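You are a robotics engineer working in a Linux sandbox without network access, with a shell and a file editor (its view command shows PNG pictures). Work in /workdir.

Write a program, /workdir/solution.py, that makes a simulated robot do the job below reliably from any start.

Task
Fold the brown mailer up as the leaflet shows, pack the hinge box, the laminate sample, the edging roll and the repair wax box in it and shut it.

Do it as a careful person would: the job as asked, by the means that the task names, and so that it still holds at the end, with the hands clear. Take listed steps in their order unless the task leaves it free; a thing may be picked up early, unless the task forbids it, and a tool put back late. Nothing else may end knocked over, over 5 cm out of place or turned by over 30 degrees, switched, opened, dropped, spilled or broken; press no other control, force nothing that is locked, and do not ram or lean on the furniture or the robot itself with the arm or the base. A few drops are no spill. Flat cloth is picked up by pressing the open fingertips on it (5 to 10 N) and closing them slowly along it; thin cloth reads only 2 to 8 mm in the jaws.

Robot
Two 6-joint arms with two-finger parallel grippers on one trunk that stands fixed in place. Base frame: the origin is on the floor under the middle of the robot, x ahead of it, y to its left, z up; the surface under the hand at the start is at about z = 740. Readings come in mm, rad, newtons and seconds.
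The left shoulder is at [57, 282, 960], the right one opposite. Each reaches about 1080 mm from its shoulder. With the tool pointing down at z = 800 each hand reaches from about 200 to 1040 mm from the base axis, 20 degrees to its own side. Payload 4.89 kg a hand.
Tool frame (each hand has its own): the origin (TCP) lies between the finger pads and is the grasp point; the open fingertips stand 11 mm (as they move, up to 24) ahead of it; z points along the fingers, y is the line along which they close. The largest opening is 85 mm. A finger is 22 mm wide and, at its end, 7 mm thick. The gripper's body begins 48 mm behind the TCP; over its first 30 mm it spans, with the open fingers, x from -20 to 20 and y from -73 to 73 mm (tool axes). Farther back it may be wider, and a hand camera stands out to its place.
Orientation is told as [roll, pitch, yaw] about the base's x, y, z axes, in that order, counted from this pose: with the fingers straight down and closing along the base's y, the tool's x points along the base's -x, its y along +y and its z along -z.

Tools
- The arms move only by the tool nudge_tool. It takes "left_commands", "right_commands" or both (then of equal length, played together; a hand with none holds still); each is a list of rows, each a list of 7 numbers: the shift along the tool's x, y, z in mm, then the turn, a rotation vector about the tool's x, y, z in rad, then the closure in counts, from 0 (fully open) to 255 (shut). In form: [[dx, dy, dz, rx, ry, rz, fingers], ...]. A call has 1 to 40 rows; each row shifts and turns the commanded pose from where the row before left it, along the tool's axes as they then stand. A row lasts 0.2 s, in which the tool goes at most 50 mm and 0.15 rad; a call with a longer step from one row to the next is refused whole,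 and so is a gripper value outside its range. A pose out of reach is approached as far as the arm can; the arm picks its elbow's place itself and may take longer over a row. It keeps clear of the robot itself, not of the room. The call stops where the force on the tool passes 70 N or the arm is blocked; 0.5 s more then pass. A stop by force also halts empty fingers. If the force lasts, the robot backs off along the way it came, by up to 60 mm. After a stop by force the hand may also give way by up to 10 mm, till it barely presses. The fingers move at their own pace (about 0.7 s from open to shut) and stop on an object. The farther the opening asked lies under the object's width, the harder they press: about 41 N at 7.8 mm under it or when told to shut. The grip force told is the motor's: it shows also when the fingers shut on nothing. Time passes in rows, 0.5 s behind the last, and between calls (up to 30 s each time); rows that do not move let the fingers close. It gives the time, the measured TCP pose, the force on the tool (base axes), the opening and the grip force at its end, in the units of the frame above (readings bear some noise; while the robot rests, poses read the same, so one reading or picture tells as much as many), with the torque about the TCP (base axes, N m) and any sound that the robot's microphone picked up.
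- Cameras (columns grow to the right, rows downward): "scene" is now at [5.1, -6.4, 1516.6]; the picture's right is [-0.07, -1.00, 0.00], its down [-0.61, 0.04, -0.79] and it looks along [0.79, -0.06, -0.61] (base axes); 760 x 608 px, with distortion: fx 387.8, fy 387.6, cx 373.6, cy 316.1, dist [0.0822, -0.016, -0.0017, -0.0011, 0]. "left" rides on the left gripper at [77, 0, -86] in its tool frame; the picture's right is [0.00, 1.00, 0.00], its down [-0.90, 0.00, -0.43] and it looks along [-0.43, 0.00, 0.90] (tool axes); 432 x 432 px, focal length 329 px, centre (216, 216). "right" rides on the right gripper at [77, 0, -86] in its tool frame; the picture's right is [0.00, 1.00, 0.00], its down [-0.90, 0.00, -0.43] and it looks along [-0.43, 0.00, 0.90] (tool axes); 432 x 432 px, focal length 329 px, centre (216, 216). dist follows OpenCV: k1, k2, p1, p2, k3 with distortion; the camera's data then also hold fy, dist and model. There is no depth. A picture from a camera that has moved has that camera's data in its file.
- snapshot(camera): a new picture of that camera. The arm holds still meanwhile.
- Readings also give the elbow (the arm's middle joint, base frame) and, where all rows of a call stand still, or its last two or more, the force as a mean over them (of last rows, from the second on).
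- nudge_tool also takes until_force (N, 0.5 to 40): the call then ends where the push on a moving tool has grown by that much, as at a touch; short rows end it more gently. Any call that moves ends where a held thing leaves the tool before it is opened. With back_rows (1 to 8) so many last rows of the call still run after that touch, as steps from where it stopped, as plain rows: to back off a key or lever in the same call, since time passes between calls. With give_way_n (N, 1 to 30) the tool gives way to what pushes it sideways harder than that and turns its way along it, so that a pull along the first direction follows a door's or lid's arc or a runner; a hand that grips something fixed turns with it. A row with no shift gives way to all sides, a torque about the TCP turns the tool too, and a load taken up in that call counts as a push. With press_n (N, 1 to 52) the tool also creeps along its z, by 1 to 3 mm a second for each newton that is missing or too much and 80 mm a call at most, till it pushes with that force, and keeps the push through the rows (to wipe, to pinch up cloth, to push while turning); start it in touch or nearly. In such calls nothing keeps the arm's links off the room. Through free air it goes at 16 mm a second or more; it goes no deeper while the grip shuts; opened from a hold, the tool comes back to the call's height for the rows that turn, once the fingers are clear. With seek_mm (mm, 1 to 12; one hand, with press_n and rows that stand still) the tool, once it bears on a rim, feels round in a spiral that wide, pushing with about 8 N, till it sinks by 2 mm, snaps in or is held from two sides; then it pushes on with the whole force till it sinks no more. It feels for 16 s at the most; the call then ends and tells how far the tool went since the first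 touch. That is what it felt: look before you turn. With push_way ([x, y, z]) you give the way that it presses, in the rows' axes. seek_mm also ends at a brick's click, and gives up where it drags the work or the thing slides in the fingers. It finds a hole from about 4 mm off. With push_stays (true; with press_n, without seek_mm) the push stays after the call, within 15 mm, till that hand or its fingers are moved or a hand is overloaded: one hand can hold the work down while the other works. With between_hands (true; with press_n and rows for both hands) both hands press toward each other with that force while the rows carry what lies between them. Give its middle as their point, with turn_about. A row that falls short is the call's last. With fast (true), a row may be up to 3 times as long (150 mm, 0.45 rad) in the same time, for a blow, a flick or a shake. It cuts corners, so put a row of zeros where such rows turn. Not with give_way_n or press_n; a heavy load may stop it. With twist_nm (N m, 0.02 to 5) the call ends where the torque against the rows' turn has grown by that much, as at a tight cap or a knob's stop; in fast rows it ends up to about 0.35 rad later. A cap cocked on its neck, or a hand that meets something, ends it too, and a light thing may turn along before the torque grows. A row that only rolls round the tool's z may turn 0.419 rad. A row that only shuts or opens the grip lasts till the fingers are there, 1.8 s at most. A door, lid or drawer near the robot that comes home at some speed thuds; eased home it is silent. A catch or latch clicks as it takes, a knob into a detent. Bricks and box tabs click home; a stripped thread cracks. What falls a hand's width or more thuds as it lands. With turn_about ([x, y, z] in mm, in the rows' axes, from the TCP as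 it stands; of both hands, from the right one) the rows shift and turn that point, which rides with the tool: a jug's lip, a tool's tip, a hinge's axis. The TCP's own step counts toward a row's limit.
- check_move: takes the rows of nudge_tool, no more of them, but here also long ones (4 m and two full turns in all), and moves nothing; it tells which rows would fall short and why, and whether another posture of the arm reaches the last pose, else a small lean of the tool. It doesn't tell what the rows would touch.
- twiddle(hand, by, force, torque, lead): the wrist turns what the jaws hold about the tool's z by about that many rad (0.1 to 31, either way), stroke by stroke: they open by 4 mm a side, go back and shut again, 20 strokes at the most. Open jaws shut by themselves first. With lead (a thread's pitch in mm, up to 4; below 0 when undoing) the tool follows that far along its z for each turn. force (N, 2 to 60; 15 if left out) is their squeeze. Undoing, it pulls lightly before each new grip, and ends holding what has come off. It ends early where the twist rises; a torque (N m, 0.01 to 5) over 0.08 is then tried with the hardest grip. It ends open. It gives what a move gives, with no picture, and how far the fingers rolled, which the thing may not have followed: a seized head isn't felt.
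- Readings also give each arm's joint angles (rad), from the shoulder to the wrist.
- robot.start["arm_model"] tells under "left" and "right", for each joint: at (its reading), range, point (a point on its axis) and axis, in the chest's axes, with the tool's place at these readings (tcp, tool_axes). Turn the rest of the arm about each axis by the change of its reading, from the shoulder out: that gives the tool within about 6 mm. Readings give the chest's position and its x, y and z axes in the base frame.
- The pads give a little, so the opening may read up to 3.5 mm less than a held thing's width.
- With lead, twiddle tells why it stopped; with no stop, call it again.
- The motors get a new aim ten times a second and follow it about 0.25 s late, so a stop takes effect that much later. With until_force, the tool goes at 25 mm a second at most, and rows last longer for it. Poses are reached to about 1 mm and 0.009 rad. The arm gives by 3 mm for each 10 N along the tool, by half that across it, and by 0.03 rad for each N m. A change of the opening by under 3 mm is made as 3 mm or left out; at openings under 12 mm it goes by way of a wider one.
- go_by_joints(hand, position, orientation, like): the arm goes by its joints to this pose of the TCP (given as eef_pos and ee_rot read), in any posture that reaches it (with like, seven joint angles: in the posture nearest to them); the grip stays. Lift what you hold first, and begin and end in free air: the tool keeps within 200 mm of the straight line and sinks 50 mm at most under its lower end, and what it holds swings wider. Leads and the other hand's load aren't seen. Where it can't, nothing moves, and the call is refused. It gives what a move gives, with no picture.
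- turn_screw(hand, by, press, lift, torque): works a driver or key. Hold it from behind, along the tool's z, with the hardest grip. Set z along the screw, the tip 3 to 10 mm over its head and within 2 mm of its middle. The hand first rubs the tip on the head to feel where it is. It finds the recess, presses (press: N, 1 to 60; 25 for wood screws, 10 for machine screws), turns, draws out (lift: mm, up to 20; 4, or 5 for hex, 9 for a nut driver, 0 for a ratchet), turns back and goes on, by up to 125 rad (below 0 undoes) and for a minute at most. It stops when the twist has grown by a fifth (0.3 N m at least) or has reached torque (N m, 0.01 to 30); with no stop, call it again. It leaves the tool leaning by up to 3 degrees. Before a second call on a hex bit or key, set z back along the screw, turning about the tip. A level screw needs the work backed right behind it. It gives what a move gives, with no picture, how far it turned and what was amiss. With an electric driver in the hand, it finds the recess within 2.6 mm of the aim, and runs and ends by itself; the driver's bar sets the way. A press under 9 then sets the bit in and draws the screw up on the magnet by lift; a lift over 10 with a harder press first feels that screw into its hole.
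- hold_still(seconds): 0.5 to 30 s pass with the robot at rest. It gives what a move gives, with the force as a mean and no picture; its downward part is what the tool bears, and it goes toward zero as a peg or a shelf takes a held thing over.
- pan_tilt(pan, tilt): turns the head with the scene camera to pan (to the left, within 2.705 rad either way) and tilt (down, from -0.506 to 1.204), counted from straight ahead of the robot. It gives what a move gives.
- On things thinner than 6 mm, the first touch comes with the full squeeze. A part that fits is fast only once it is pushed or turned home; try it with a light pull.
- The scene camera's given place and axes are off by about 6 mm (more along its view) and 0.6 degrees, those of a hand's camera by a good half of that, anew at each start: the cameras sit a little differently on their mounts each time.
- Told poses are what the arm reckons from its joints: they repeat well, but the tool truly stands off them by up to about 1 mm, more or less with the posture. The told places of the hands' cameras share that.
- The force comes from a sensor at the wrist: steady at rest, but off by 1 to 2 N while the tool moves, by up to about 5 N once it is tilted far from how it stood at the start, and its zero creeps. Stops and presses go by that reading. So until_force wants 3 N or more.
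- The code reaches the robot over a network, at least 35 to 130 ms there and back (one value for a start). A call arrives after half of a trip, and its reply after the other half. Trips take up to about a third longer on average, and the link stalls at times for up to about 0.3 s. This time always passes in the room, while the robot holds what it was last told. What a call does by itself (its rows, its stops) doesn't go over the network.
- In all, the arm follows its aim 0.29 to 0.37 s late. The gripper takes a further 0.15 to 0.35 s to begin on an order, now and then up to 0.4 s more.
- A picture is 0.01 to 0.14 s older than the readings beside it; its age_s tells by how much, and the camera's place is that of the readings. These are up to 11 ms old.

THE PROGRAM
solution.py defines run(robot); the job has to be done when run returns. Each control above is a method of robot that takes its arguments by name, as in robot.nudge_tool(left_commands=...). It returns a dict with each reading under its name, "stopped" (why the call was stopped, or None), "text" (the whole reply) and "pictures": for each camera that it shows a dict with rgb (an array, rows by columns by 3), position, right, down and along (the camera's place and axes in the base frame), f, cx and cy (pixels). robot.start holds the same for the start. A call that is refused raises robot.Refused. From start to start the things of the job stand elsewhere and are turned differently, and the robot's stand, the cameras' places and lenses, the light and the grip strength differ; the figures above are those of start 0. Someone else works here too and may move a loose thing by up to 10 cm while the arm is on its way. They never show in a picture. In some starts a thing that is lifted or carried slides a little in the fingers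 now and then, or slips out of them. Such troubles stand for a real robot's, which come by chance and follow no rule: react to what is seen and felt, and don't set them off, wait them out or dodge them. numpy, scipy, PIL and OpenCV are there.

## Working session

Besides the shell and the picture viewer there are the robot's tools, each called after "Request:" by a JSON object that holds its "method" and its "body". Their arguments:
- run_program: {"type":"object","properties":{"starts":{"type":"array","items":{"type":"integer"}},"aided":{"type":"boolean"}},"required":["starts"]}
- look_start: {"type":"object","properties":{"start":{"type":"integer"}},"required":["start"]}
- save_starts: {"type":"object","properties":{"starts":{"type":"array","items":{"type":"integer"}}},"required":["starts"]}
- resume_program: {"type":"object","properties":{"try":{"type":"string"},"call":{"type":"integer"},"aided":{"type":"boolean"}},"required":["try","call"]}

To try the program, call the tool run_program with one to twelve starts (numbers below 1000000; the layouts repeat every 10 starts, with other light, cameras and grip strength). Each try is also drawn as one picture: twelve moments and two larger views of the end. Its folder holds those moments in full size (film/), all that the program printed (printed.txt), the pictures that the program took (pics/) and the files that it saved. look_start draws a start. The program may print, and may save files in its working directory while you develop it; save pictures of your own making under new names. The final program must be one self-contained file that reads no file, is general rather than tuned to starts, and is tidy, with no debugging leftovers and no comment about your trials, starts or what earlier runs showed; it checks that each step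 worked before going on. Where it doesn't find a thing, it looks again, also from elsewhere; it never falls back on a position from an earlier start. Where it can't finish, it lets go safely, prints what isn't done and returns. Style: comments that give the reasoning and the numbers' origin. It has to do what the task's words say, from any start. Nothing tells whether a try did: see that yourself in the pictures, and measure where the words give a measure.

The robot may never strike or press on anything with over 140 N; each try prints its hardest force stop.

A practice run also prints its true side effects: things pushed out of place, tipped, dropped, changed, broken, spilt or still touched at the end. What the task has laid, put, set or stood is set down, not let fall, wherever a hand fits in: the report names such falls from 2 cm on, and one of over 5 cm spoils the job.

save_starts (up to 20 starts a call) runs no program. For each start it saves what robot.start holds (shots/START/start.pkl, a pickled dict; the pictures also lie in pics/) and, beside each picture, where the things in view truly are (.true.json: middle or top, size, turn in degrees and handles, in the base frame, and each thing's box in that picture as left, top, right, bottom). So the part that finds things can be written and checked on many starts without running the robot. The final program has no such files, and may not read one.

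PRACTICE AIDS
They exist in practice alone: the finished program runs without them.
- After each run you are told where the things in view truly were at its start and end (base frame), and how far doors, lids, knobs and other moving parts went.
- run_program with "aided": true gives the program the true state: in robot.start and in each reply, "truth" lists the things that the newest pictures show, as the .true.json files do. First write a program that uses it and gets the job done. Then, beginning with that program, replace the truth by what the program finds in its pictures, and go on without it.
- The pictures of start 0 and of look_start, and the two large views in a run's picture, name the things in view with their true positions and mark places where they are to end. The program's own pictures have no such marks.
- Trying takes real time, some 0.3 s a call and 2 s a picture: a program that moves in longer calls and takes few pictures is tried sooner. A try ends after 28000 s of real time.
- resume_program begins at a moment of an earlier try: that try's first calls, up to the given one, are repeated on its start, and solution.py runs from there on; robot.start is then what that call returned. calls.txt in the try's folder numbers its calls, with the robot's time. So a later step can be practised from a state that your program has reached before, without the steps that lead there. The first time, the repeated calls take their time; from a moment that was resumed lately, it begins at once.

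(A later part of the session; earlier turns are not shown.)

Request:
{"method": "run_program", "body": {"starts": [1,2,3,4,5,6], "aided": true}}

```text
start 1: the program ran to its end; ended at 694 s after 378 calls; force stops 0; side effects: none; picture: runs/048_start1/film.png
truly, at the start (base frame, mm): brown mailer middle [753.0, -91.0, 741.0], turned -112.0 degrees; hinge box middle [892.0, 211.0, 749.0], turned 38.0 degrees; brown mailer inside top [757.0, -93.0, 743.0], turned -112.0 degrees; laminate sample middle [969.0, -405.0, 749.0], turned -93.0 degrees; edging roll middle [825.0, -462.0, 749.0], turned -170.0 degrees; repair wax box middle [750.0, 348.0, 748.0], turned 64.0 degrees; brown mailer right inner wall middle [678.0, -281.0, 741.0], turned to 0.0 degrees (shut 90.0, open 0.0); brown mailer right wall top middle [690.0, -249.0, 741.0], turned to 0.0 degrees (shut 90.0, open 0.0); brown mailer right outer wall middle [703.0, -217.0, 741.0], turned to 0.0 degrees (shut 90.0, open 0.0); brown mailer right back ear middle [793.0, -246.0, 741.0], turned to 0.0 degrees (shut 90.0, open 0.0); brown mailer right front ear middle [618.0, -176.0, 741.0], turned to -0.0 degrees (shut 90.0, open 0.0); brown mailer right lid wing middle [888.0, -270.0, 741.0], turned to 0.0 degrees (shut 90.0, open 0.0); brown mailer left front ear middle [714.0, 63.0, 741.0], turned to -0.0 degrees (shut 90.0, open 0.0); brown mailer front wall middle [665.0, -56.0, 741.0], turned to 0.0 degrees (shut 90.0, open 0.0); brown mailer back wall middle [842.0, -127.0, 741.0], turned to -0.0 degrees (shut 90.0, open 0.0)
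truly, at the end (base frame, mm): brown mailer middle [719.0, -80.0, 741.0], turned -91.0 degrees; hinge box middle [754.0, -39.0, 752.0], turned -92.0 degrees; brown mailer inside top [723.0, -80.0, 743.0], turned -91.0 degrees; laminate sample middle [753.0, -126.0, 752.0], turned -92.0 degrees; edging roll middle [698.0, -114.0, 752.0], turned -171.0 degrees; repair wax box middle [698.0, -32.0, 751.0], turned 89.0 degrees; brown mailer tuck flap middle [857.0, -83.0, 939.0], turned to -0.0 degrees (shut 90.0, open 0.0); brown mailer right lid wing middle [792.0, -173.0, 872.0], turned to 90.9 degrees (shut 90.0, open 0.0); brown mailer left lid wing middle [796.0, 10.0, 872.0], turned to 92.1 degrees (shut 90.0, open 0.0); brown mailer lid middle [814.0, -82.0, 859.0], turned to -27.6 degrees (shut 90.0, open 0.0); brown mailer right wall top middle [717.0, -180.0, 804.0], turned to 92.9 degrees (shut 90.0, open 0.0); brown mailer right outer wall middle [717.0, -183.0, 773.0], turned to 89.6 degrees (shut 90.0, open 0.0); brown mailer right inner wall middle [717.0, -176.0, 773.0], turned to 86.5 degrees (shut 90.0, open 0.0); brown mailer front wall middle [656.0, -78.0, 773.0], turned to 90.5 degrees (shut 90.0, open 0.0); brown mailer left wall top middle [722.0, 20.0, 805.0], turned to 89.5 degrees (shut 90.0, open 0.0); brown mailer back wall middle [784.0, -81.0, 773.0], turned to 89.3 degrees (shut 90.0, open 0.0)
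truly, parts that move: brown mailer right inner wall turns from 90 (shut) to 0 (open) degrees: 0 at the start, 0 to 108.7 on the way, 86.5 at the end; brown mailer right wall top turns from 90 (shut) to 0 (open) degrees: 0 at the start, 0 to 94.1 on the way, 92.9 at the end; brown mailer right outer wall turns from 90 (shut) to 0 (open) degrees: 0 at the start, 0 to 90.4 on the way, 89.6 at the end; brown mailer right back ear turns from 90 (shut) to 0 (open) degrees: 0 at the start, -78.9 to 156.6 on the way, 89.6 at the end; brown mailer right front ear turns from 90 (shut) to 0 (open) degrees: -0 at the start, -76.3 to 157.9 on the way, 89.6 at the end; brown mailer right lid wing turns from 90 (shut) to 0 (open) degrees: 0 at the start, -10.8 to 157.5 on the way, 90.9 at the end; brown mailer left front ear turns from 90 (shut) to 0 (open) degrees: -0 at the start, -78.9 to 158.6 on the way, 89.6 at the end; brown mailer front wall turns from 90 (shut) to 0 (open) degrees: 0 at the start, -2 to 161.7 on the way, 90.5 at the end
Trying again: a pose is out of reach.
TROUBLE flap a pose is out of reach

start 2: the program ran to its end; ended at 392 s after 215 calls; force stops 0; side effects: spares mailer left side is still touched; spares mailer left inner is still touched; picture: runs/048_start2/film.png
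truly, at the start (base frame, mm): brown mailer middle [762.0, -21.0, 741.0], turned -123.0 degrees; hinge box middle [907.0, 308.0, 749.0], turned -68.0 degrees; brown mailer inside top [766.0, -23.0, 743.0], turned -123.0 degrees; laminate sample middle [806.0, -443.0, 749.0], turned -57.0 degrees; edging roll middle [721.0, -332.0, 749.0], turned -97.0 degrees; repair wax box middle [638.0, 191.0, 748.0], turned 31.0 degrees; brown mailer left front ear middle [754.0, 139.0, 741.0], turned to -0.0 degrees (shut 90.0, open 0.0); brown mailer front wall middle [683.0, 32.0, 741.0], turned to 0.0 degrees (shut 90.0, open 0.0); brown mailer left wall top middle [856.0, 121.0, 741.0], turned to 0.0 degrees (shut 90.0, open 0.0); brown mailer left outer wall middle [837.0, 92.0, 741.0], turned to 0.0 degrees (shut 90.0, open 0.0); brown mailer left inner wall middle [875.0, 150.0, 741.0], turned to 0.0 degrees (shut 90.0, open 0.0); brown mailer right inner wall middle [650.0, -191.0, 741.0], turned to 0.0 degrees (shut 90.0, open 0.0); brown mailer right wall top middle [669.0, -162.0, 741.0], turned to 0.0 degrees (shut 90.0, open 0.0); brown mailer right front ear middle [613.0, -76.0, 741.0], turned to -0.0 degrees (shut 90.0, open 0.0); brown mailer right outer wall middle [688.0, -133.0, 741.0], turned to 0.0 degrees (shut 90.0, open 0.0); brown mailer left back ear middle [912.0, 35.0, 741.0], turned to 0.0 degrees (shut 90.0, open 0.0)
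truly, at the end (base frame, mm): brown mailer middle [598.0, -7.0, 907.0], turned -95.0 degrees; hinge box middle [635.0, 338.0, 749.0], turned -68.0 degrees; brown mailer inside top [603.0, -7.0, 907.0], turned -95.0 degrees; laminate sample middle [806.0, -443.0, 749.0], turned -57.0 degrees; edging roll middle [721.0, -332.0, 749.0], turned -97.0 degrees; repair wax box middle [714.0, 277.0, 748.0], turned 31.0 degrees; brown mailer left outer wall middle [612.0, 79.0, 972.0], turned to 88.7 degrees (shut 90.0, open 0.0); brown mailer left inner wall middle [612.0, 62.0, 972.0], turned to 104.7 degrees (shut 90.0, open 0.0); brown mailer left wall top middle [617.0, 65.0, 1002.0], turned to 55.7 degrees (shut 90.0, open 0.0); brown mailer left front ear middle [577.0, 77.0, 974.0], turned to 89.5 degrees (shut 90.0, open 0.0); brown mailer left back ear middle [647.0, 75.0, 964.0], turned to 89.5 degrees (shut 90.0, open 0.0); brown mailer back wall middle [667.0, -20.0, 925.0], turned to 88.6 degrees (shut 90.0, open 0.0); brown mailer lid middle [705.0, -52.0, 1002.0], turned to -21.2 degrees (shut 90.0, open 0.0); brown mailer front wall middle [541.0, -16.0, 946.0], turned to 91.3 degrees (shut 90.0, open 0.0); brown mailer right back ear middle [630.0, -113.0, 894.0], turned to 86.6 degrees (shut 90.0, open 0.0); brown mailer right front ear middle [560.0, -111.0, 905.0], turned to 87.2 degrees (shut 90.0, open 0.0)
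truly, parts that move: brown mailer left front ear turns from 90 (shut) to 0 (open) degrees: -0 at the start, -78.9 to 158.8 on the way, 89.5 at the end; brown mailer front wall turns from 90 (shut) to 0 (open) degrees: 0 at the start, -1.9 to 161.8 on the way, 91.3 at the end; brown mailer left wall top turns from 90 (shut) to 0 (open) degrees: 0 at the start, 0 to 69.4 on the way, 55.7 at the end; brown mailer left outer wall turns from 90 (shut) to 0 (open) degrees: 0 at the start, 0 to 90.4 on the way, 88.7 at the end; brown mailer left inner wall turns from 90 (shut) to 0 (open) degrees: 0 at the start, 0 to 117.2 on the way, 104.7 at the end; brown mailer right inner wall turns from 90 (shut) to 0 (open) degrees: 0 at the start, 0 to 0 on the way, -0 at the end; brown mailer right wall top turns from 90 (shut) to 0 (open) degrees: 0 at the start, 0 to 0.1 on the way, 0.1 at the end; brown mailer right front ear turns from 90 (shut) to 0 (open) degrees: -0 at the start, -76.8 to 158.4 on the way, 87.2 at the end
TROUBLE lroll the tabs of the left wall did not click home

start 3: the program ran to its end; ended at 691 s after 390 calls; force stops 0; side effects: none; picture: runs/048_start3/film.png
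truly, at the start (base frame, mm): brown mailer middle [749.0, -76.0, 741.0], turned -103.0 degrees; hinge box middle [742.0, 239.0, 749.0], turned -61.0 degrees; brown mailer inside top [753.0, -77.0, 743.0], turned -103.0 degrees; laminate sample middle [735.0, -385.0, 749.0], turned -33.0 degrees; edging roll middle [958.0, -440.0, 749.0], turned 101.0 degrees; repair wax box middle [966.0, 193.0, 748.0], turned 21.0 degrees; brown mailer left front ear middle [687.0, 71.0, 741.0], turned to -0.0 degrees (shut 90.0, open 0.0); brown mailer left inner wall middle [796.0, 122.0, 741.0], turned to 0.0 degrees (shut 90.0, open 0.0); brown mailer left wall top middle [788.0, 89.0, 741.0], turned to 0.0 degrees (shut 90.0, open 0.0); brown mailer right front ear middle [627.0, -180.0, 741.0], turned to -0.0 degrees (shut 90.0, open 0.0); brown mailer left outer wall middle [780.0, 55.0, 741.0], turned to 0.0 degrees (shut 90.0, open 0.0); brown mailer right inner wall middle [702.0, -275.0, 741.0], turned to 0.0 degrees (shut 90.0, open 0.0); brown mailer right wall top middle [710.0, -242.0, 741.0], turned to 0.0 degrees (shut 90.0, open 0.0); brown mailer right outer wall middle [718.0, -208.0, 741.0], turned to 0.0 degrees (shut 90.0, open 0.0); brown mailer left back ear middle [871.0, 27.0, 741.0], turned to 0.0 degrees (shut 90.0, open 0.0); brown mailer front wall middle [656.0, -54.0, 741.0], turned to 0.0 degrees (shut 90.0, open 0.0)
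truly, at the end (base frame, mm): brown mailer middle [710.0, -77.0, 741.0], turned -90.0 degrees; hinge box middle [744.0, -34.0, 752.0], turned -90.0 degrees; brown mailer inside top [714.0, -77.0, 743.0], turned -90.0 degrees; laminate sample middle [744.0, -124.0, 752.0], turned 90.0 degrees; edging roll middle [688.0, -111.0, 752.0], turned 101.0 degrees; repair wax box middle [687.0, -29.0, 751.0], turned 91.0 degrees; brown mailer tuck flap middle [844.0, -77.0, 940.0], turned to -0.0 degrees (shut 90.0, open 0.0); brown mailer right lid wing middle [783.0, -168.0, 872.0], turned to 92.6 degrees (shut 90.0, open 0.0); brown mailer left lid wing middle [783.0, 14.0, 872.0], turned to 92.6 degrees (shut 90.0, open 0.0); brown mailer lid middle [803.0, -77.0, 860.0], turned to -26.4 degrees (shut 90.0, open 0.0); brown mailer right wall top middle [710.0, -177.0, 804.0], turned to 92.8 degrees (shut 90.0, open 0.0); brown mailer right outer wall middle [710.0, -181.0, 773.0], turned to 89.6 degrees (shut 90.0, open 0.0); brown mailer right inner wall middle [710.0, -173.0, 773.0], turned to 86.5 degrees (shut 90.0, open 0.0); brown mailer front wall middle [646.0, -77.0, 773.0], turned to 90.5 degrees (shut 90.0, open 0.0); brown mailer back wall middle [774.0, -77.0, 773.0], turned to 89.2 degrees (shut 90.0, open 0.0); brown mailer left wall top middle [709.0, 23.0, 804.0], turned to 90.8 degrees (shut 90.0, open 0.0)
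truly, parts that move: brown mailer left front ear turns from 90 (shut) to 0 (open) degrees: -0 at the start, -78.9 to 159.2 on the way, 89.6 at the end; brown mailer left inner wall turns from 90 (shut) to 0 (open) degrees: 0 at the start, 0 to 116.4 on the way, 88.6 at the end; brown mailer left wall top turns from 90 (shut) to 0 (open) degrees: 0 at the start, 0 to 92.1 on the way, 90.8 at the end; brown mailer right front ear turns from 90 (shut) to 0 (open) degrees: -0 at the start, -76.7 to 158.8 on the way, 89.6 at the end; brown mailer left outer wall turns from 90 (shut) to 0 (open) degrees: 0 at the start, 0 to 90.4 on the way, 89.6 at the end; brown mailer right inner wall turns from 90 (shut) to 0 (open) degrees: 0 at the start, 0 to 109.2 on the way, 86.5 at the end; brown mailer right wall top turns from 90 (shut) to 0 (open) degrees: 0 at the start, 0 to 94 on the way, 92.8 at the end; brown mailer right outer wall turns from 90 (shut) to 0 (open) degrees: 0 at the start, 0 to 90.4 on the way, 89.6 at the end
Trying again: a pose is out of reach.
TROUBLE flap a pose is out of reach

start 4: the program ran to its end; ended at 337 s after 189 calls; force stops 0; side effects: spares mailer left side is still touched; spares mailer left inner is still touched; picture: runs/048_start4/film.png
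truly, at the start (base frame, mm): brown mailer middle [745.0, 28.0, 741.0], turned -101.0 degrees; hinge box middle [750.0, 361.0, 749.0], turned -165.0 degrees; brown mailer inside top [749.0, 28.0, 743.0], turned -101.0 degrees; laminate sample middle [797.0, -330.0, 749.0], turned -84.0 degrees; edging roll middle [701.0, -380.0, 749.0], turned 41.0 degrees; repair wax box middle [930.0, 274.0, 748.0], turned 171.0 degrees; brown mailer left front ear middle [678.0, 173.0, 741.0], turned to -0.0 degrees (shut 90.0, open 0.0); brown mailer left wall top middle [778.0, 195.0, 741.0], turned to 0.0 degrees (shut 90.0, open 0.0); brown mailer left outer wall middle [771.0, 161.0, 741.0], turned to 0.0 degrees (shut 90.0, open 0.0); brown mailer left inner wall middle [784.0, 229.0, 741.0], turned to 0.0 degrees (shut 90.0, open 0.0); brown mailer front wall middle [652.0, 47.0, 741.0], turned to 0.0 degrees (shut 90.0, open 0.0); brown mailer right inner wall middle [706.0, -172.0, 741.0], turned to 0.0 degrees (shut 90.0, open 0.0); brown mailer right wall top middle [713.0, -138.0, 741.0], turned to 0.0 degrees (shut 90.0, open 0.0); brown mailer left back ear middle [862.0, 137.0, 741.0], turned to 0.0 degrees (shut 90.0, open 0.0); brown mailer right outer wall middle [719.0, -104.0, 741.0], turned to 0.0 degrees (shut 90.0, open 0.0); brown mailer right back ear middle [813.0, -116.0, 741.0], turned to 0.0 degrees (shut 90.0, open 0.0)
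truly, at the end (base frame, mm): brown mailer middle [650.0, 42.0, 908.0], turned -93.0 degrees; hinge box middle [750.0, 361.0, 749.0], turned -165.0 degrees; brown mailer inside top [655.0, 41.0, 909.0], turned -93.0 degrees; laminate sample middle [797.0, -330.0, 749.0], turned -84.0 degrees; edging roll middle [701.0, -380.0, 749.0], turned 41.0 degrees; repair wax box middle [865.0, 389.0, 748.0], turned 170.0 degrees; brown mailer left outer wall middle [660.0, 129.0, 973.0], turned to 88.7 degrees (shut 90.0, open 0.0); brown mailer left inner wall middle [660.0, 112.0, 973.0], turned to 104.5 degrees (shut 90.0, open 0.0); brown mailer left wall top middle [664.0, 115.0, 1003.0], turned to 56.0 degrees (shut 90.0, open 0.0); brown mailer left front ear middle [625.0, 126.0, 974.0], turned to 89.5 degrees (shut 90.0, open 0.0); brown mailer left back ear middle [695.0, 125.0, 965.0], turned to 89.5 degrees (shut 90.0, open 0.0); brown mailer back wall middle [718.0, 31.0, 928.0], turned to 89.9 degrees (shut 90.0, open 0.0); brown mailer lid middle [751.0, 0.0, 1009.0], turned to -19.8 degrees (shut 90.0, open 0.0); brown mailer front wall middle [592.0, 31.0, 946.0], turned to 91.3 degrees (shut 90.0, open 0.0); brown mailer right back ear middle [684.0, -63.0, 897.0], turned to 89.0 degrees (shut 90.0, open 0.0); brown mailer right front ear middle [615.0, -63.0, 906.0], turned to 87.1 degrees (shut 90.0, open 0.0)
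truly, parts that move: brown mailer left front ear turns from 90 (shut) to 0 (open) degrees: -0 at the start, -78.9 to 159.8 on the way, 89.5 at the end; brown mailer left wall top turns from 90 (shut) to 0 (open) degrees: 0 at the start, 0 to 70.4 on the way, 56 at the end; brown mailer left outer wall turns from 90 (shut) to 0 (open) degrees: 0 at the start, 0 to 90.4 on the way, 88.7 at the end; brown mailer left inner wall turns from 90 (shut) to 0 (open) degrees: 0 at the start, 0 to 117.5 on the way, 104.5 at the end; brown mailer front wall turns from 90 (shut) to 0 (open) degrees: 0 at the start, -1.9 to 161.7 on the way, 91.3 at the end; brown mailer right inner wall turns from 90 (shut) to 0 (open) degrees: 0 at the start, 0 to 0 on the way, -0 at the end; brown mailer right wall top turns from 90 (shut) to 0 (open) degrees: 0 at the start, 0 to 0 on the way, 0 at the end; brown mailer left back ear turns from 90 (shut) to 0 (open) degrees: 0 at the start, -78.9 to 156.1 on the way, 89.5 at the end
TROUBLE lroll the tabs of the left wall did not click home

start 5: the program ran to its end; ended at 756 s after 409 calls; force stops 0; side effects: none; picture: runs/048_start5/film.png
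truly, at the start (base frame, mm): brown mailer middle [734.0, -28.0, 741.0], turned -91.0 degrees; hinge box middle [767.0, 327.0, 749.0], turned 34.0 degrees; brown mailer inside top [738.0, -28.0, 743.0], turned -91.0 degrees; laminate sample middle [781.0, -321.0, 749.0], turned -92.0 degrees; edging roll middle [647.0, -285.0, 749.0], turned 45.0 degrees; repair wax box middle [648.0, 302.0, 748.0], turned -20.0 degrees; brown mailer left front ear middle [641.0, 102.0, 741.0], turned to -0.0 degrees (shut 90.0, open 0.0); brown mailer left inner wall middle [736.0, 176.0, 741.0], turned to 0.0 degrees (shut 90.0, open 0.0); brown mailer right front ear middle [638.0, -156.0, 741.0], turned to -0.0 degrees (shut 90.0, open 0.0); brown mailer left wall top middle [736.0, 142.0, 741.0], turned to 0.0 degrees (shut 90.0, open 0.0); brown mailer left outer wall middle [735.0, 107.0, 741.0], turned to 0.0 degrees (shut 90.0, open 0.0); brown mailer right wall top middle [732.0, -198.0, 741.0], turned to 0.0 degrees (shut 90.0, open 0.0); brown mailer right outer wall middle [732.0, -163.0, 741.0], turned to 0.0 degrees (shut 90.0, open 0.0); brown mailer right inner wall middle [731.0, -232.0, 741.0], turned to 0.0 degrees (shut 90.0, open 0.0); brown mailer front wall middle [638.0, -27.0, 741.0], turned to 0.0 degrees (shut 90.0, open 0.0); brown mailer right back ear middle [826.0, -158.0, 741.0], turned to 0.0 degrees (shut 90.0, open 0.0)
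truly, at the end (base frame, mm): brown mailer right wall top middle [662.0, -75.0, 804.0], turned to 92.8 degrees (shut 90.0, open 0.0); brown mailer left wall top middle [656.0, 126.0, 804.0], turned to 92.6 degrees (shut 90.0, open 0.0); brown mailer right outer wall middle [662.0, -78.0, 773.0], turned to 89.6 degrees (shut 90.0, open 0.0); brown mailer left outer wall middle [656.0, 129.0, 773.0], turned to 89.6 degrees (shut 90.0, open 0.0); brown mailer right inner wall middle [662.0, -71.0, 773.0], turned to 86.5 degrees (shut 90.0, open 0.0); brown mailer right lid wing middle [662.0, -65.0, 779.0], turned to 94.0 degrees (shut 90.0, open 0.0); brown mailer left lid wing middle [657.0, 117.0, 779.0], turned to 91.5 degrees (shut 90.0, open 0.0); brown mailer left inner wall middle [656.0, 122.0, 773.0], turned to 86.7 degrees (shut 90.0, open 0.0); brown mailer lid middle [660.0, 26.0, 802.0], turned to 91.2 degrees (shut 90.0, open 0.0); brown mailer tuck flap middle [598.0, 24.0, 772.0], turned to 88.4 degrees (shut 90.0, open 0.0); brown mailer front wall middle [595.0, 24.0, 773.0], turned to 89.5 degrees (shut 90.0, open 0.0); brown mailer back wall middle [722.0, 27.0, 773.0], turned to 90.9 degrees (shut 90.0, open 0.0); leaflet middle [1052.0, 395.0, 873.0], turned -91.0 degrees
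truly, parts that move: brown mailer left front ear turns from 90 (shut) to 0 (open) degrees: -0 at the start, -78.9 to 159 on the way, 89.6 at the end; brown mailer left inner wall turns from 90 (shut) to 0 (open) degrees: 0 at the start, 0 to 114.3 on the way, 86.7 at the end; brown mailer right front ear turns from 90 (shut) to 0 (open) degrees: -0 at the start, -76.2 to 158.8 on the way, 89.6 at the end; brown mailer left wall top turns from 90 (shut) to 0 (open) degrees: 0 at the start, 0 to 93.9 on the way, 92.6 at the end; brown mailer left outer wall turns from 90 (shut) to 0 (open) degrees: 0 at the start, 0 to 90.4 on the way, 89.6 at the end; brown mailer right wall top turns from 90 (shut) to 0 (open) degrees: 0 at the start, 0 to 94 on the way, 92.8 at the end; brown mailer right outer wall turns from 90 (shut) to 0 (open) degrees: 0 at the start, 0 to 90.4 on the way, 89.6 at the end; brown mailer right inner wall turns from 90 (shut) to 0 (open) degrees: 0 at the start, 0 to 109.4 on the way, 86.5 at the end
done 756.0

start 6: the program ran to its end; ended at 371 s after 207 calls; force stops 0; side effects: spares mailer left side is still touched; spares mailer left inner is still touched; picture: runs/048_start6/film.png
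truly, at the start (base frame, mm): brown mailer middle [717.0, 27.0, 741.0], turned -103.0 degrees; hinge box middle [700.0, 378.0, 749.0], turned 67.0 degrees; brown mailer inside top [721.0, 26.0, 743.0], turned -103.0 degrees; laminate sample middle [778.0, -335.0, 749.0], turned 136.0 degrees; edging roll middle [846.0, -241.0, 749.0], turned 57.0 degrees; repair wax box middle [884.0, 230.0, 748.0], turned 13.0 degrees; brown mailer left front ear middle [655.0, 173.0, 741.0], turned to -0.0 degrees (shut 90.0, open 0.0); brown mailer left inner wall middle [764.0, 225.0, 741.0], turned to 0.0 degrees (shut 90.0, open 0.0); brown mailer left wall top middle [756.0, 192.0, 741.0], turned to 0.0 degrees (shut 90.0, open 0.0); brown mailer left outer wall middle [748.0, 158.0, 741.0], turned to 0.0 degrees (shut 90.0, open 0.0); brown mailer front wall middle [624.0, 49.0, 741.0], turned to 0.0 degrees (shut 90.0, open 0.0); brown mailer left back ear middle [838.0, 130.0, 741.0], turned to 0.0 degrees (shut 90.0, open 0.0); brown mailer right inner wall middle [670.0, -172.0, 741.0], turned to 0.0 degrees (shut 90.0, open 0.0); brown mailer right wall top middle [678.0, -139.0, 741.0], turned to 0.0 degrees (shut 90.0, open 0.0); brown mailer right front ear middle [596.0, -77.0, 741.0], turned to -0.0 degrees (shut 90.0, open 0.0); brown mailer right outer wall middle [686.0, -105.0, 741.0], turned to 0.0 degrees (shut 90.0, open 0.0)
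truly, at the end (base frame, mm): brown mailer middle [601.0, 42.0, 908.0], turned -95.0 degrees; hinge box middle [700.0, 378.0, 749.0], turned 67.0 degrees; brown mailer inside top [605.0, 42.0, 908.0], turned -95.0 degrees; laminate sample middle [778.0, -335.0, 749.0], turned 136.0 degrees; edging roll middle [656.0, -292.0, 749.0], turned 57.0 degrees; repair wax box middle [793.0, 328.0, 748.0], turned 12.0 degrees; brown mailer left outer wall middle [613.0, 129.0, 972.0], turned to 88.8 degrees (shut 90.0, open 0.0); brown mailer left inner wall middle [613.0, 112.0, 973.0], turned to 105.5 degrees (shut 90.0, open 0.0); brown mailer left wall top middle [618.0, 115.0, 1002.0], turned to 54.8 degrees (shut 90.0, open 0.0); brown mailer left front ear middle [579.0, 127.0, 974.0], turned to 89.5 degrees (shut 90.0, open 0.0); brown mailer left back ear middle [648.0, 125.0, 964.0], turned to 89.5 degrees (shut 90.0, open 0.0); brown mailer back wall middle [669.0, 30.0, 927.0], turned to 89.2 degrees (shut 90.0, open 0.0); brown mailer lid middle [705.0, -1.0, 1006.0], turned to -21.0 degrees (shut 90.0, open 0.0); brown mailer front wall middle [543.0, 33.0, 947.0], turned to 91.3 degrees (shut 90.0, open 0.0); brown mailer right back ear middle [633.0, -65.0, 896.0], turned to 86.1 degrees (shut 90.0, open 0.0); brown mailer right front ear middle [563.0, -62.0, 906.0], turned to 87.5 degrees (shut 90.0, open 0.0)
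truly, parts that move: brown mailer left front ear turns from 90 (shut) to 0 (open) degrees: -0 at the start, -78.9 to 159 on the way, 89.5 at the end; brown mailer left inner wall turns from 90 (shut) to 0 (open) degrees: 0 at the start, 0 to 118.7 on the way, 105.5 at the end; brown mailer left wall top turns from 90 (shut) to 0 (open) degrees: 0 at the start, 0 to 69.4 on the way, 54.8 at the end; brown mailer left outer wall turns from 90 (shut) to 0 (open) degrees: 0 at the start, 0 to 90.4 on the way, 88.8 at the end; brown mailer front wall turns from 90 (shut) to 0 (open) degrees: 0 at the start, -2 to 161.7 on the way, 91.3 at the end; brown mailer left back ear turns from 90 (shut) to 0 (open) degrees: 0 at the start, -78.9 to 157.8 on the way, 89.5 at the end; brown mailer right inner wall turns from 90 (shut) to 0 (open) degrees: 0 at the start, 0 to 0 on the way, 0 at the end; brown mailer right wall top turns from 90 (shut) to 0 (open) degrees: 0 at the start, 0 to 0.1 on the way, 0.1 at the end
TROUBLE lroll the tabs of the left wall did not click home
```

```bash
cd /workdir; for n in 2 4 6; do echo == $n; sed -n '/step square/,$p' runs/048_start$n/log.txt | grep -E "look|roll_side" | sed -n '1p;7,17p' | sed 's/bw=[0-9]* fw=[0-9]* //; s/lbe=90 lfe=90 //; s/rbe=.*//' | cut -c1-150; done; for n in 1 3 5; do echo == $n; sed -n '/step square/,/step swap2/p' runs/048_start$n/log.txt | grep -E "look|roll_side" | sed -n '1p;8,16p' | sed 's/bw=[0-9]* fw=[0-9]* //; s/lbe=90 lfe=90 //; s/rbe=[0-9]* rfe=[0-9]*//' | cut -c1-150; done
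```

```text
== 2
174 t=317 ## look [270] frame err [-0.0, -0.0] -0.2 at [-4.2, -5.0] 0.6 bw=92/92 fw=92/92 lbe=88/89 lfe=90/88 l=-21/-20 
180 roll_side:1255 L[-87,-21,66]F[-1,0,3]g55/0 R[23,14,3]F[1,-1,39] | [0,0,1]y-0 liw=24 low=90 lwt=69 
181 roll_side:1257 L[-99,-7,16]F[-1,1,0]g11/3 R[23,14,3]F[1,-2,39] | [0,0,1]y-0 liw=108 low=90 lwt=69 l=-20 
182 roll_side:1263 L[-99,4,21]F[2,-1,1]g14/1 R[23,14,4]F[0,-3,8] | [0,1,1]y-0 liw=108 low=90 lwt=67 
183 roll_side:1263 R[22,14,3]F[4,4,34] | [0,1,1]y-0 liw=108 low=90 lwt=67 
184 roll_side:1263 L[-99,7,28]F[-2,-2,2]g14/1 R[22,14,3]F[4,4,33] | [0,1,1]y-0 liw=110 low=90 lwt=65 
185 roll_side:1264 L[-100,8,28]F[-6,-4,2]g9/23 R[22,14,3]F[4,3,33] | [0,1,1]y-0 liw=115 low=90 lwt=64 
186 roll_side:1266 L[-101,8,27]F[-4,-6,29]g9/23 R[22,14,3]F[4,5,32] | [0,1,1]y-0 liw=115 low=90 lwt=65 
187 roll_side:1266 L[-101,8,17]F[-3,-2,22]g9/16 R[22,14,3]F[4,4,33] | [0,1,1]y-0 liw=113 low=90 lwt=67 l=-20 
188 roll_side:1266 L[-100,9,16]F[-4,-4,32]g9/16 R[22,14,3]F[5,5,32] | [0,1,1]y-0 liw=112 low=90 lwt=68 l=-20 
189 roll_side:1266 L[-100,9,15]F[-5,-4,41]g9/16 R[22,14,3]F[4,5,32] | [0,1,1]y-0 liw=111 low=90 lwt=69 l=-20 
190 roll_side:1266 L[-101,8,15]F[-6,-5,51]g10/17 R[22,14,3]F[5,6,32] | [0,1,1]y-0 liw=111 low=90 lwt=69 l=-20 
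== 4
146 t=265 ## look [273] frame err [0.5, -0.5] -0.1 at [-5.1, -5.2] 1.3 bw=92/92 fw=92/92 lbe=88/87 lfe=90/90 l=-19/-19 
152 roll_side:1255 L[-88,-22,65]F[-1,-1,3]g55/0 R[20,16,4]F[1,-1,33] | [-1,1,1]y-0 liw=28 low=90 lwt=66 
153 roll_side:1257 L[-99,-8,15]F[0,1,0]g14/2 R[20,16,4]F[1,-1,4] | [-1,1,1]y-0 liw=105 low=90 lwt=70 l=-19 
154 roll_side:1257 R[20,16,4]F[3,2,33] | [-1,1,1]y-0 liw=105 low=90 lwt=70 l=-19 
155 roll_side:1257 L[-99,-8,16]F[-1,1,0]g14/2 | [-1,2,1]y-0 liw=105 low=90 lwt=70 l=-19 
156 roll_side:1257 R[20,16,3]F[3,3,31] | [-1,2,1]y-0 liw=105 low=90 lwt=70 l=-19 
157 roll_side:1257 L[-99,-8,16]F[0,2,-1]g14/2 R[20,16,3]F[4,3,31] | [-1,2,1]y-0 liw=105 low=90 lwt=70 l=-19 
158 roll_side:1263 L[-99,8,28]F[-1,-3,-2]g14/1 R[20,16,3]F[4,3,30] | [-1,2,1]y-0 liw=109 low=90 lwt=66 
159 roll_side:1264 L[-101,8,28]F[-5,0,0]g9/22 R[20,16,3]F[3,3,31] | [-1,2,1]y-0 liw=115 low=90 lwt=65 
160 roll_side:1266 L[-101,8,28]F[-4,-7,28]g9/22 R[20,16,3]F[3,5,29] | [-1,2,1]y-0 liw=114 low=90 lwt=66 
161 roll_side:1266 L[-101,9,24]F[-5,-5,33]g9/24 R[20,16,3]F[3,4,29] | [-1,2,1]y-0 liw=113 low=90 lwt=67 
162 roll_side:1266 L[-101,9,19]F[-5,-3,34]g9/23 R[20,16,3]F[3,4,29] | [-1,2,1]y-0 liw=112 low=90 lwt=68 l=-19 
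== 6
166 t=299 ## look [247] frame err [-0.4, 0.4] -0.2 at [-4.0, -4.6] 0.4 bw=92/92 fw=92/92 lbe=90/89 lfe=90/88 l=-21/-20 
172 roll_side:1255 L[-87,-21,66]F[-1,0,3]g56/0 R[23,13,3]F[3,-2,37] | [0,0,1]y-0 liw=27 low=90 lwt=66 
173 roll_side:1257 L[-99,-6,15]F[1,-1,0]g13/1 R[23,14,4]F[-1,-1,4] | [0,1,1]y-0 liw=108 low=90 lwt=68 
174 roll_side:1257 R[23,14,4]F[6,5,33] | [0,1,1]y-0 liw=108 low=90 lwt=68 
175 roll_side:1257 L[-99,-9,16]F[0,1,-2]g13/2 R[23,14,4]F[6,5,34] | [0,1,1]y-0 liw=108 low=90 lwt=67 
176 roll_side:1263 L[-99,6,28]F[-4,-4,-1]g13/3 R[23,14,4]F[6,5,33] | [0,1,1]y-0 liw=112 low=90 lwt=63 
177 roll_side:1264 L[-101,6,28]F[-7,-3,0]g9/22 R[23,14,4]F[6,5,33] | [0,1,1]y-0 liw=117 low=90 lwt=63 
178 roll_side:1266 L[-101,6,28]F[-8,-8,28]g9/23 R[23,14,4]F[5,7,32] | [0,1,1]y-0 liw=116 low=90 lwt=64 
179 roll_side:1266 L[-101,8,17]F[-7,-3,19]g9/13 R[23,14,4]F[5,6,33] | [0,1,1]y-0 liw=114 low=90 lwt=66 
180 roll_side:1266 L[-101,8,16]F[-8,-4,31]g9/13 R[23,14,4]F[5,6,32] | [0,1,1]y-0 liw=113 low=90 lwt=67 
181 roll_side:1266 L[-101,7,15]F[-8,-4,43]g9/14 R[23,14,4]F[5,7,32] | [0,1,1]y-0 liw=112 low=90 lwt=68 
182 roll_side:1266 L[-101,7,15]F[-9,-5,50]g9/14 R[23,13,4]F[5,7,31] | [0,1,1]y-0 liw=111 low=90 lwt=69 
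== 1
154 t=289 ## look [285] frame err [-0.9, -0.1] -0.7 at [-3.6, -3.8] 0.4 bw=91/92 fw=92/92 lbe=90/86 lfe=90/88 l=-20/-21 rbe=87/86 rfe=90/87 rlw=32/31
161 roll_side:1257 L[-98,-6,15]F[1,1,2]g13/2 R[25,16,3]F[-1,-3,4] | [0,1,1]y0 liw=106 low=90 lwt=70  TEXT ['stopped in row 16 (left hand): the held th
162 roll_side:1257 R[25,16,2]F[5,7,31] | [0,1,1]y0 liw=106 low=90 lwt=70 
163 roll_side:1257 L[-98,-9,17]F[0,1,-2]g13/2 R[25,16,2]F[4,7,30] | [0,0,1]y0 liw=106 low=90 lwt=70 
164 roll_side:1263 L[-99,7,28]F[0,1,-1]g13/2 R[25,15,2]F[4,7,31] | [0,0,1]y0 liw=108 low=90 lwt=68 
165 roll_side:1264 L[-100,7,28]F[-4,-1,0]g9/17 R[25,15,2]F[4,7,31] | [0,0,1]y0 liw=112 low=90 lwt=68 
166 roll_side:1266 L[-100,7,26]F[-2,-1,21]g9/18 R[25,15,2]F[4,8,30] | [0,0,1]y0 liw=111 low=90 lwt=69 
167 roll_side:1266 L[-100,8,19]F[-3,0,21]g9/20 R[25,15,2]F[4,8,30] | [0,0,1]y0 liw=109 low=90 lwt=71 
168 roll_side:1266 L[-100,8,15]F[-4,-2,25]g10/18 R[25,15,2]F[4,8,30] | [0,0,1]y0 liw=100 low=90 lwt=80 
169 roll_side:1266 L[-100,8,14]F[-5,0,34]g10/18 R[25,15,2]F[4,8,29] | [0,0,1]y0 liw=100 low=90 lwt=81  TEXT ['heard: click,click']
== 3
149 t=272 ## look [264] frame err [0.5, 0.3] -0.0 at [-3.3, -2.2] 0.4 bw=91/91 fw=92/92 lbe=88/87 lfe=90/88 l=-21/-20 rbe=88/87 rfe=90/88 rlw=34/33
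156 roll_side:1257 L[-98,-7,16]F[0,-1,1]g14/2 R[22,14,3]F[2,-3,39] | [-1,0,1]y-0 liw=106 low=90 lwt=69 
157 roll_side:1263 L[-99,1,19]F[-1,-1,0]g14/2 R[22,14,4]F[1,-4,8] | [-1,1,1]y-0 liw=107 low=90 lwt=68  TEXT ['stopped in row 3 (left hand): the held t
158 roll_side:1263 R[22,14,3]F[4,5,35] | [0,1,1]y-0 liw=107 low=90 lwt=68 
159 roll_side:1263 L[-99,6,28]F[0,-2,-1]g13/2 R[22,14,3]F[4,5,35] | [-1,1,1]y-0 liw=109 low=90 lwt=65 
160 roll_side:1264 L[-100,7,28]F[-4,-3,0]g9/18 R[22,14,3]F[4,5,35] | [-1,1,1]y-0 liw=115 low=90 lwt=65 
161 roll_side:1266 L[-101,7,26]F[-3,-4,22]g9/18 R[22,14,3]F[4,6,34] | [-1,1,1]y-0 liw=114 low=90 lwt=66 
162 roll_side:1266 L[-101,8,19]F[-3,-2,22]g9/19 R[22,14,3]F[4,6,34] | [-1,1,1]y-0 liw=113 low=90 lwt=67 
163 roll_side:1266 L[-101,8,16]F[-3,-1,29]g10/18 R[22,14,3]F[4,6,34] | [-1,1,1]y-0 liw=112 low=90 lwt=68 
164 roll_side:1266 L[-101,8,15]F[-4,-3,38]g10/18 R[22,14,3]F[4,6,34] | [-1,1,1]y-0 liw=111 low=90 lwt=69 
== 5
146 t=274 ## look [245] frame err [-0.0, 0.8] 0.5 at [-2.3, -6.8] 1.4 bw=92/92 fw=92/92 lbe=87/86 lfe=90/88 l=-20/-20 rbe=90/90 rfe=90/88 rlw=35/34
153 roll_side:1257 L[-98,-8,15]F[0,-4,4]g14/4 R[23,13,3]F[2,-2,40] | [0,0,1]y-1 liw=105 low=90 lwt=70 
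154 roll_side:1263 L[-99,2,19]F[0,-1,2]g13/1 R[23,13,4]F[0,-2,4] | [0,0,1]y-1 liw=108 low=90 lwt=68  TEXT ['stopped in row 4 (left hand): the held thi
155 roll_side:1263 R[23,13,4]F[6,2,35] | [0,0,1]y-1 liw=108 low=90 lwt=68 
156 roll_side:1263 L[-98,7,29]F[0,-2,0]g13/2 R[23,14,4]F[6,2,35] | [0,0,1]y-1 liw=109 low=90 lwt=66 
157 roll_side:1264 L[-100,7,29]F[-2,-2,1]g10/12 R[23,14,4]F[6,2,35] | [0,0,1]y-1 liw=114 low=90 lwt=66 
158 roll_side:1266 L[-100,8,22]F[-1,0,16]g10/12 R[23,14,4]F[6,2,35] | [0,0,1]y-1 liw=114 low=90 lwt=66 
159 roll_side:1266 L[-100,8,16]F[-1,0,19]g10/12 R[23,14,4]F[5,3,34] | [0,0,1]y-1 liw=113 low=90 lwt=67 
160 roll_side:1266 L[-100,8,15]F[-2,-1,33]g10/12 R[23,14,4]F[5,3,34] | [0,0,1]y-1 liw=111 low=90 lwt=69 
161 roll_side:1266 L[-100,8,14]F[0,-1,39]g10/14 R[23,13,4]F[5,3,34] | [0,0,1]y-1 liw=105 low=90 lwt=75 
```

```bash
cd /workdir && for n in 1 3; do sed -n '/step flap/,/Traceback/p' runs/048_start$n/log.txt | sed 's/ bw=.*TEXT/ TEXT/; s/ bw=.*//' | cut -c1-330 | head -7; done; sed -n '/step flap/,/step lower/p' runs/048_start5/log.txt | sed 's/ bw=.* l=/ l=/' | cut -c1-150; grep -h "table \[" runs/04[58]_start*/log.txt | grep -o "table \[[^]]*\]" | awk '{print int(substr($2,2))}' | sort -n | uniq | tr '\n' ' '; for n in 1 3 5; do echo == $n; sed -n '/step rroll/,/step p1/p' runs/048_start$n/log.txt | grep -E "roll_side" | sed -n '7,16p' | sed 's/L\[[^]]*\]F\[[^]]*\] //; s/bw=.*riw/riw/; s/rlw=-*[0-9]* //' | cut -c1-130; done
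```

```text
#### step flap after call 370
371 fold_flap:1598 L[-53,116,254]F[0,1,0]g80/0 R[107,-14,64]F[0,-2,30] | [1,0,1]y1 TEXT ['left hand out of reach,approached as far as the arm can: row 15 (row 15: joint 3 at its end (1 is at the shou']
372 insist:1084 L[-54,116,260]F[0,1,-1]g80/0 R[107,-13,64]F[0,-2,30] | [1,0,1]y1
373 insist:1084 L[-54,116,262]F[0,1,0]g80/0 R[107,-13,64]F[0,-2,30] | [1,0,1]y1 TEXT ['left hand out of reach,approached as far as the arm can: row 1 (row 1: joint 3 at its end (1 is at the should']
Traceback (most recent call last):
#### step flap after call 382
383 fold_flap:1598 L[-45,124,255]F[0,0,0]g80/0 R[105,-14,64]F[3,-1,35] | [-1,0,1]y-0 TEXT ['left hand out of reach,approached as far as the arm can: row 15 (row 15: joint 3 at its end (1 is at the shou']
384 insist:1084 L[-46,123,260]F[1,0,0]g80/0 R[105,-14,64]F[3,-2,35] | [-1,0,1]y-0
385 insist:1084 L[-46,123,262]F[0,-1,0]g80/0 R[105,-14,64]F[3,-2,35] | [-1,0,1]y-0 TEXT ['left hand out of reach,approached as far as the arm can: row 1 (row 1: joint 3 at its end (1 is at the should']
Traceback (most recent call last):
#### step flap after call 370
371 fold_flap:1598 L[-40,127,257]F[-1,-1,1]g80/0 R[104,-13,65]F[1,-2,40] | [0,0,1]y-0 l=-26 riw=86 rlw=94 row=90 rwt=93
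372 fold_flap:1599 L[-40,126,197]F[0,0,1]g80/0 R[104,-13,65]F[2,-1,40] | [0,0,1]y-0 l=-26 riw=86 rlw=94 row=90 rwt=93
373 fold_flap:1600 L[-40,63,211]F[-1,0,0]g9/1 R[104,-13,65]F[2,-1,40] | [0,0,1]y-0 l=-2 riw=86 rlw=94 row=90 rwt=93
374 fold_flap:1604 L[-40,94,187]F[3,1,3]g8/1 R[104,-13,65]F[2,-1,39] | [0,0,1]y-0 l=-23 riw=86 rlw=94 row=90 rwt=93 tf=98
375 fold_flap:1605 L[-40,94,187]F[3,1,2]g8/1 R[104,-13,65]F[2,0,39] | [-1,0,1]y-0 l=-23 riw=86 rlw=94 row=90 rwt=93 tf=98
376 fold_flap:1606 L[-40,97,199]F[1,0,-1]g30/0 R[104,-13,65]F[2,-1,40] | [-1,0,1]y-0 l=-15 riw=86 rlw=94 row=90 rwt=93 tf=55
377 fold_flap:1608 L[-40,60,250]F[1,1,-1]g30/0 R[104,-13,65]F[3,0,39] | [-1,0,1]y-0 l=-15 riw=86 rlw=94 row=90 rwt=93 tf=55
378 fold_flap:1609 L[-200,-1,231]F[-1,0,0] R[104,-13,65]F[3,-1,39] | [-1,0,1]y-0 l=-15 riw=86 rlw=94 row=90 rwt=93 tf=55
379 stand_by:1118 L[-221,-10,161]F[-1,0,1] R[104,-13,65]F[2,-1,40] | [-1,0,1]y-0 l=-15 riw=86 rlw=94 row=90 rwt=93 tf=55
381 t=701 ## look [517] frame err [0.4, -0.3] 0.6 at [-3.3, 44.2] 1.5 l=-14/-15 riw=90/86 rlw=95/94 row=91/90 rwt=90/93 tf=55/55
#### step lower after call 381
568 569 574 575 577 614 622 624 == 1
198 roll_side:1257 R[99,-9,20]F[5,-9,12]g19/30 | [1,6,1]y5 riw=95 row=90 rwt=76
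199 roll_side:1263 R[100,7,26]F[-1,-2,0]g14/4 | [0,5,1]y5 riw=108 row=90 rwt=69 TEXT ['stopped in row 6 (right hand): the held thi
200 roll_side:1263 | [0,6,1]y5 riw=108 row=90 rwt=69
201 roll_side:1263 R[100,7,27]F[2,-4,-3]g14/5 | [0,6,1]y5 riw=108 row=90 rwt=69
202 roll_side:1264 R[101,7,27]F[8,-5,-1]g12/23 | [0,5,1]y5 riw=109 row=90 rwt=71
203 roll_side:1266 R[101,7,26]F[5,-7,24]g12/23 | [0,5,1]y5 riw=101 row=90 rwt=80 TEXT ['heard: click,click']
204 roll_side:1269 R[101,7,25]F[2,-3,0]g12/22 | [0,5,1]y5 riw=101 row=90 rwt=80
== 3
212 roll_side:1257 R[96,-11,19]F[-8,-7,10]g19/20 | [1,1,1]y0 riw=87 row=89 rwt=81
213 roll_side:1263 R[99,7,26]F[2,-2,2]g14/3 | [2,3,1]y2 riw=104 row=90 rwt=71
214 roll_side:1264 R[101,7,27]F[9,-2,3]g10/19 | [2,3,1]y2 riw=109 row=90 rwt=71
215 roll_side:1266 R[101,8,24]F[4,-4,25]g10/20 | [2,3,1]y2 riw=99 row=90 rwt=81 TEXT ['heard: click,click']
216 roll_side:1269 R[101,8,23]F[3,1,3]g10/20 | [2,3,1]y2 riw=99 row=90 rwt=81
== 5
191 roll_side:1257 R[96,-10,18]F[-5,-8,10]g18/19 | [0,0,1]y-0 riw=91 row=89 rwt=78
192 roll_side:1263 R[99,6,25]F[1,-4,3]g14/5 | [1,2,1]y2 riw=104 row=90 rwt=71
193 roll_side:1264 R[100,6,25]F[7,-4,2]g10/28 | [1,2,1]y2 riw=109 row=90 rwt=71
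194 roll_side:1266 R[100,6,24]F[7,-8,30]g10/28 | [1,2,1]y2 riw=105 row=90 rwt=76
195 roll_side:1266 R[100,7,14]F[4,-4,24]g10/12 | [1,2,1]y2 riw=98 row=90 rwt=83 TEXT ['heard: click,click']
196 roll_side:1269 R[100,7,14]F[4,2,8]g10/12 | [1,2,1]y2 riw=98 row=90 rwt=83
```

```bash
cd /workdir && cat dev/kin.py; for n in 1 3 5; do echo == $n; sed -n '/step p1/,/step rwing/p' runs/048_start$n/log.txt | grep -E "##|drag|TEXT" | grep -v "#### " | cut -c1-110 | awk 'NR%1==0' | grep -v "^$" | tail -n +1 | awk '{printf "%s | ", $0} END{print ""}' | sed 's/## spot [a-z]* //g; s/tilt 0 //g'; done
```

```text
import pickle,numpy as np
from scipy.spatial.transform import Rotation as Rot
M=pickle.load(open('/workdir/shots/0/start.pkl','rb'))['arm_model']
IDX=[0,1,3,4,5,6]
def rod(a,t):
    K=np.array([[0,-a[2],a[1]],[a[2],0,-a[0]],[-a[1],a[0],0]]); return np.eye(3)+np.sin(t)*K+(1-np.cos(t))*K@K
class Arm:
    def __init__(s,h):
        m=M[h]; s.q0=np.array(m['at'])[IDX]; s.P=np.array(m['point'])[IDX]+[0,0,960]; s.A=np.array(m['axis'])[IDX]
        s.A/=np.linalg.norm(s.A,axis=1)[:,None]; s.rng=np.array(m['range'])[IDX]; s.tcp=np.array(m['tcp'])+[0,0,960]; s.R=np.array(m['tool_axes']).T
    def fk(s,q):
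        R=np.eye(3); t=np.zeros(3); P=[];A=[]
        for i in range(6):
            p=R@s.P[i]+t; a=R@s.A[i]; P.append(p);A.append(a)
            Q=rod(a,q[i]-s.q0[i]); R=Q@R; t=Q@(t-p)+p
        return R@s.tcp+t,R@s.R,np.array(P),np.array(A)
    def ik(s,p,R,q=None,it=60):
        q=s.q0.copy() if q is None else q.copy()
        for k in range(it):
            t,Q,P,A=s.fk(q)
            e=np.r_[(p-t)/300,Rot.from_matrix(R@Q.T).as_rotvec()]
            if np.abs(e).max()<1e-4: break
            J=np.vstack([np.cross(A,t-P).T/300,A.T])
            dq=J.T@np.linalg.solve(J@J.T+1e-4*np.eye(6),e)
            dq*=min(1,0.25/np.abs(dq).max()); q=np.clip(q+dq,s.rng[:,0],s.rng[:,1])
        return q,np.abs(e).max()<2e-3
    def margin(s,q): return np.minimum(q-s.rng[:,0],s.rng[:,1]-q)
ARMS={h:Arm(h) for h in ('left','right')}
== 1
225 hinge [-308, 18, 9] err [0.6, 1.8] -0.5 misfit 0.5  | 228 hinge [-308, 18, 9] err [-0.3, 1.8] -0.6 misfit 0.6  | 246 hinge [-43, 35, 12] err [2.0, 1.3] 0.0 misfit 0.9  | 251 repai [-429, 19, 8] err [1.3, 1.4] -0.7 misfit 0.4  | 254 repai [-429, 19, 8] err [1.3, 2.2] -0.3 misfit 0.6  | 272 hinge [-43, 35, 12] err [2.2, 1.1] 0.1 misfit 1.0  | 272 repai [-48, -21, 11] err [2.3, 1.9] 0.6 misfit 0.7  | 284 lamin [317, 261, 9] err [-3.1, -1.2] 0.1 misfit 0.9  | 287 lamin [317, 261, 9] err [-3.1, -1.5] -0.4 misfit 1.2  | 305 lamin [44, 37, 12] err [-3.2, 0.9] 0.1 misfit 0.5  | 310 edgin [379, 119, 9] err [-0.8, 1.0] 0 misfit 1.0  | 313 edgin [379, 119, 9] err [-0.2, 1.3] 0 misfit 1.9  | 325 lamin [45, 36, 12] err [-2.3, 1.0] 0.3 misfit 0.6  | 325 edgin [35, -18, 12] err [-0.8, 0.2] 0 misfit 0.7  | 
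== 3
237 hinge [-316, 32, 9] err [1.2, -0.7] 0.3 misfit 0.6  | 240 hinge [-316, 32, 9] err [0.8, -0.3] 0.1 misfit 0.7  | 258 hinge [-44, 35, 12] err [1.9, -1.1] -0.1 misfit 1.0  | 263 repai [-349, 132, 8] err [0.3, -0.7] 0.3 misfit 0.5  | 266 repai [-349, 132, 8] err [0.1, -0.7] -0.2 misfit 0.8  | 284 hinge [-44, 35, 12] err [2.0, -1.0] -0.1 misfit 1.0  | 284 repai [-48, -22, 11] err [1.0, 0.3] 0.6 misfit 0.7  | 296 lamin [308, 27, 9] err [-1.0, 0.6] -0.4 misfit 0.8  | 299 lamin [308, 27, 9] err [-1.3, 1.0] -0.0 misfit 0.8  | 317 lamin [46, 35, 12] err [-2.3, 0.3] 0.5 misfit 0.6  | 322 edgin [363, 250, 9] err [0.0, -0.0] 0 misfit 0.9  | 325 edgin [363, 250, 9] err [0.7, 0.2] 0 misfit 1.6  | 337 lamin [47, 35, 12] err [-1.8, 0.9] 0.2 misfit 0.9  | 337 edgin [34, -21, 12] err [0.5, 0.4] 0 misfit 0.7  | 
== 5
217 hinge [-299, 119, 9] err [-0.2, 0.6] 0.3 misfit 0.6  | 220 None | 225 hinge [-269, 193, 9] err [-0.5, 0.1] 0.0 misfit 0.6  | 228 hinge [-269, 193, 9] err [-0.8, 0.1] 0.1 misfit 0.7  | 246 hinge [-41, 34, 12] err [-0.8, 0.5] 0.2 misfit 0.9  | 251 repai [-278, 0, 8] err [-0.2, -0.2] 0.3 misfit 0.4  | 254 repai [-278, 0, 8] err [-0.4, -1.3] 0.3 misfit 0.9  | 272 hinge [-41, 34, 12] err [-0.8, 0.3] 0.2 misfit 0.9  | 272 repai [-49, -21, 11] err [-1.2, -0.3] 0.9 misfit 0.5  | 284 lamin [349, 109, 9] err [1.2, -1.9] 1.1 misfit 1.1  | 287 lamin [349, 109, 9] err [0.6, -2.0] 0.6 misfit 1.2  | 305 lamin [45, 36, 12] err [0.5, 0.2] 0.0 misfit 0.3  | 310 edgin [353, 0, 9] err [2.0, -0.1] 0 misfit 0.9  | 313 edgin [353, 0, 9] err [2.4, -0.0] 0 misfit 1.6  | 325 lamin [45, 36, 12] err [0.2, -0.1] 0.0 misfit 0.5  | 325 edgin [32, -23, 12] err [2.5, -0.7] 0 misfit 0.5  | 
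```

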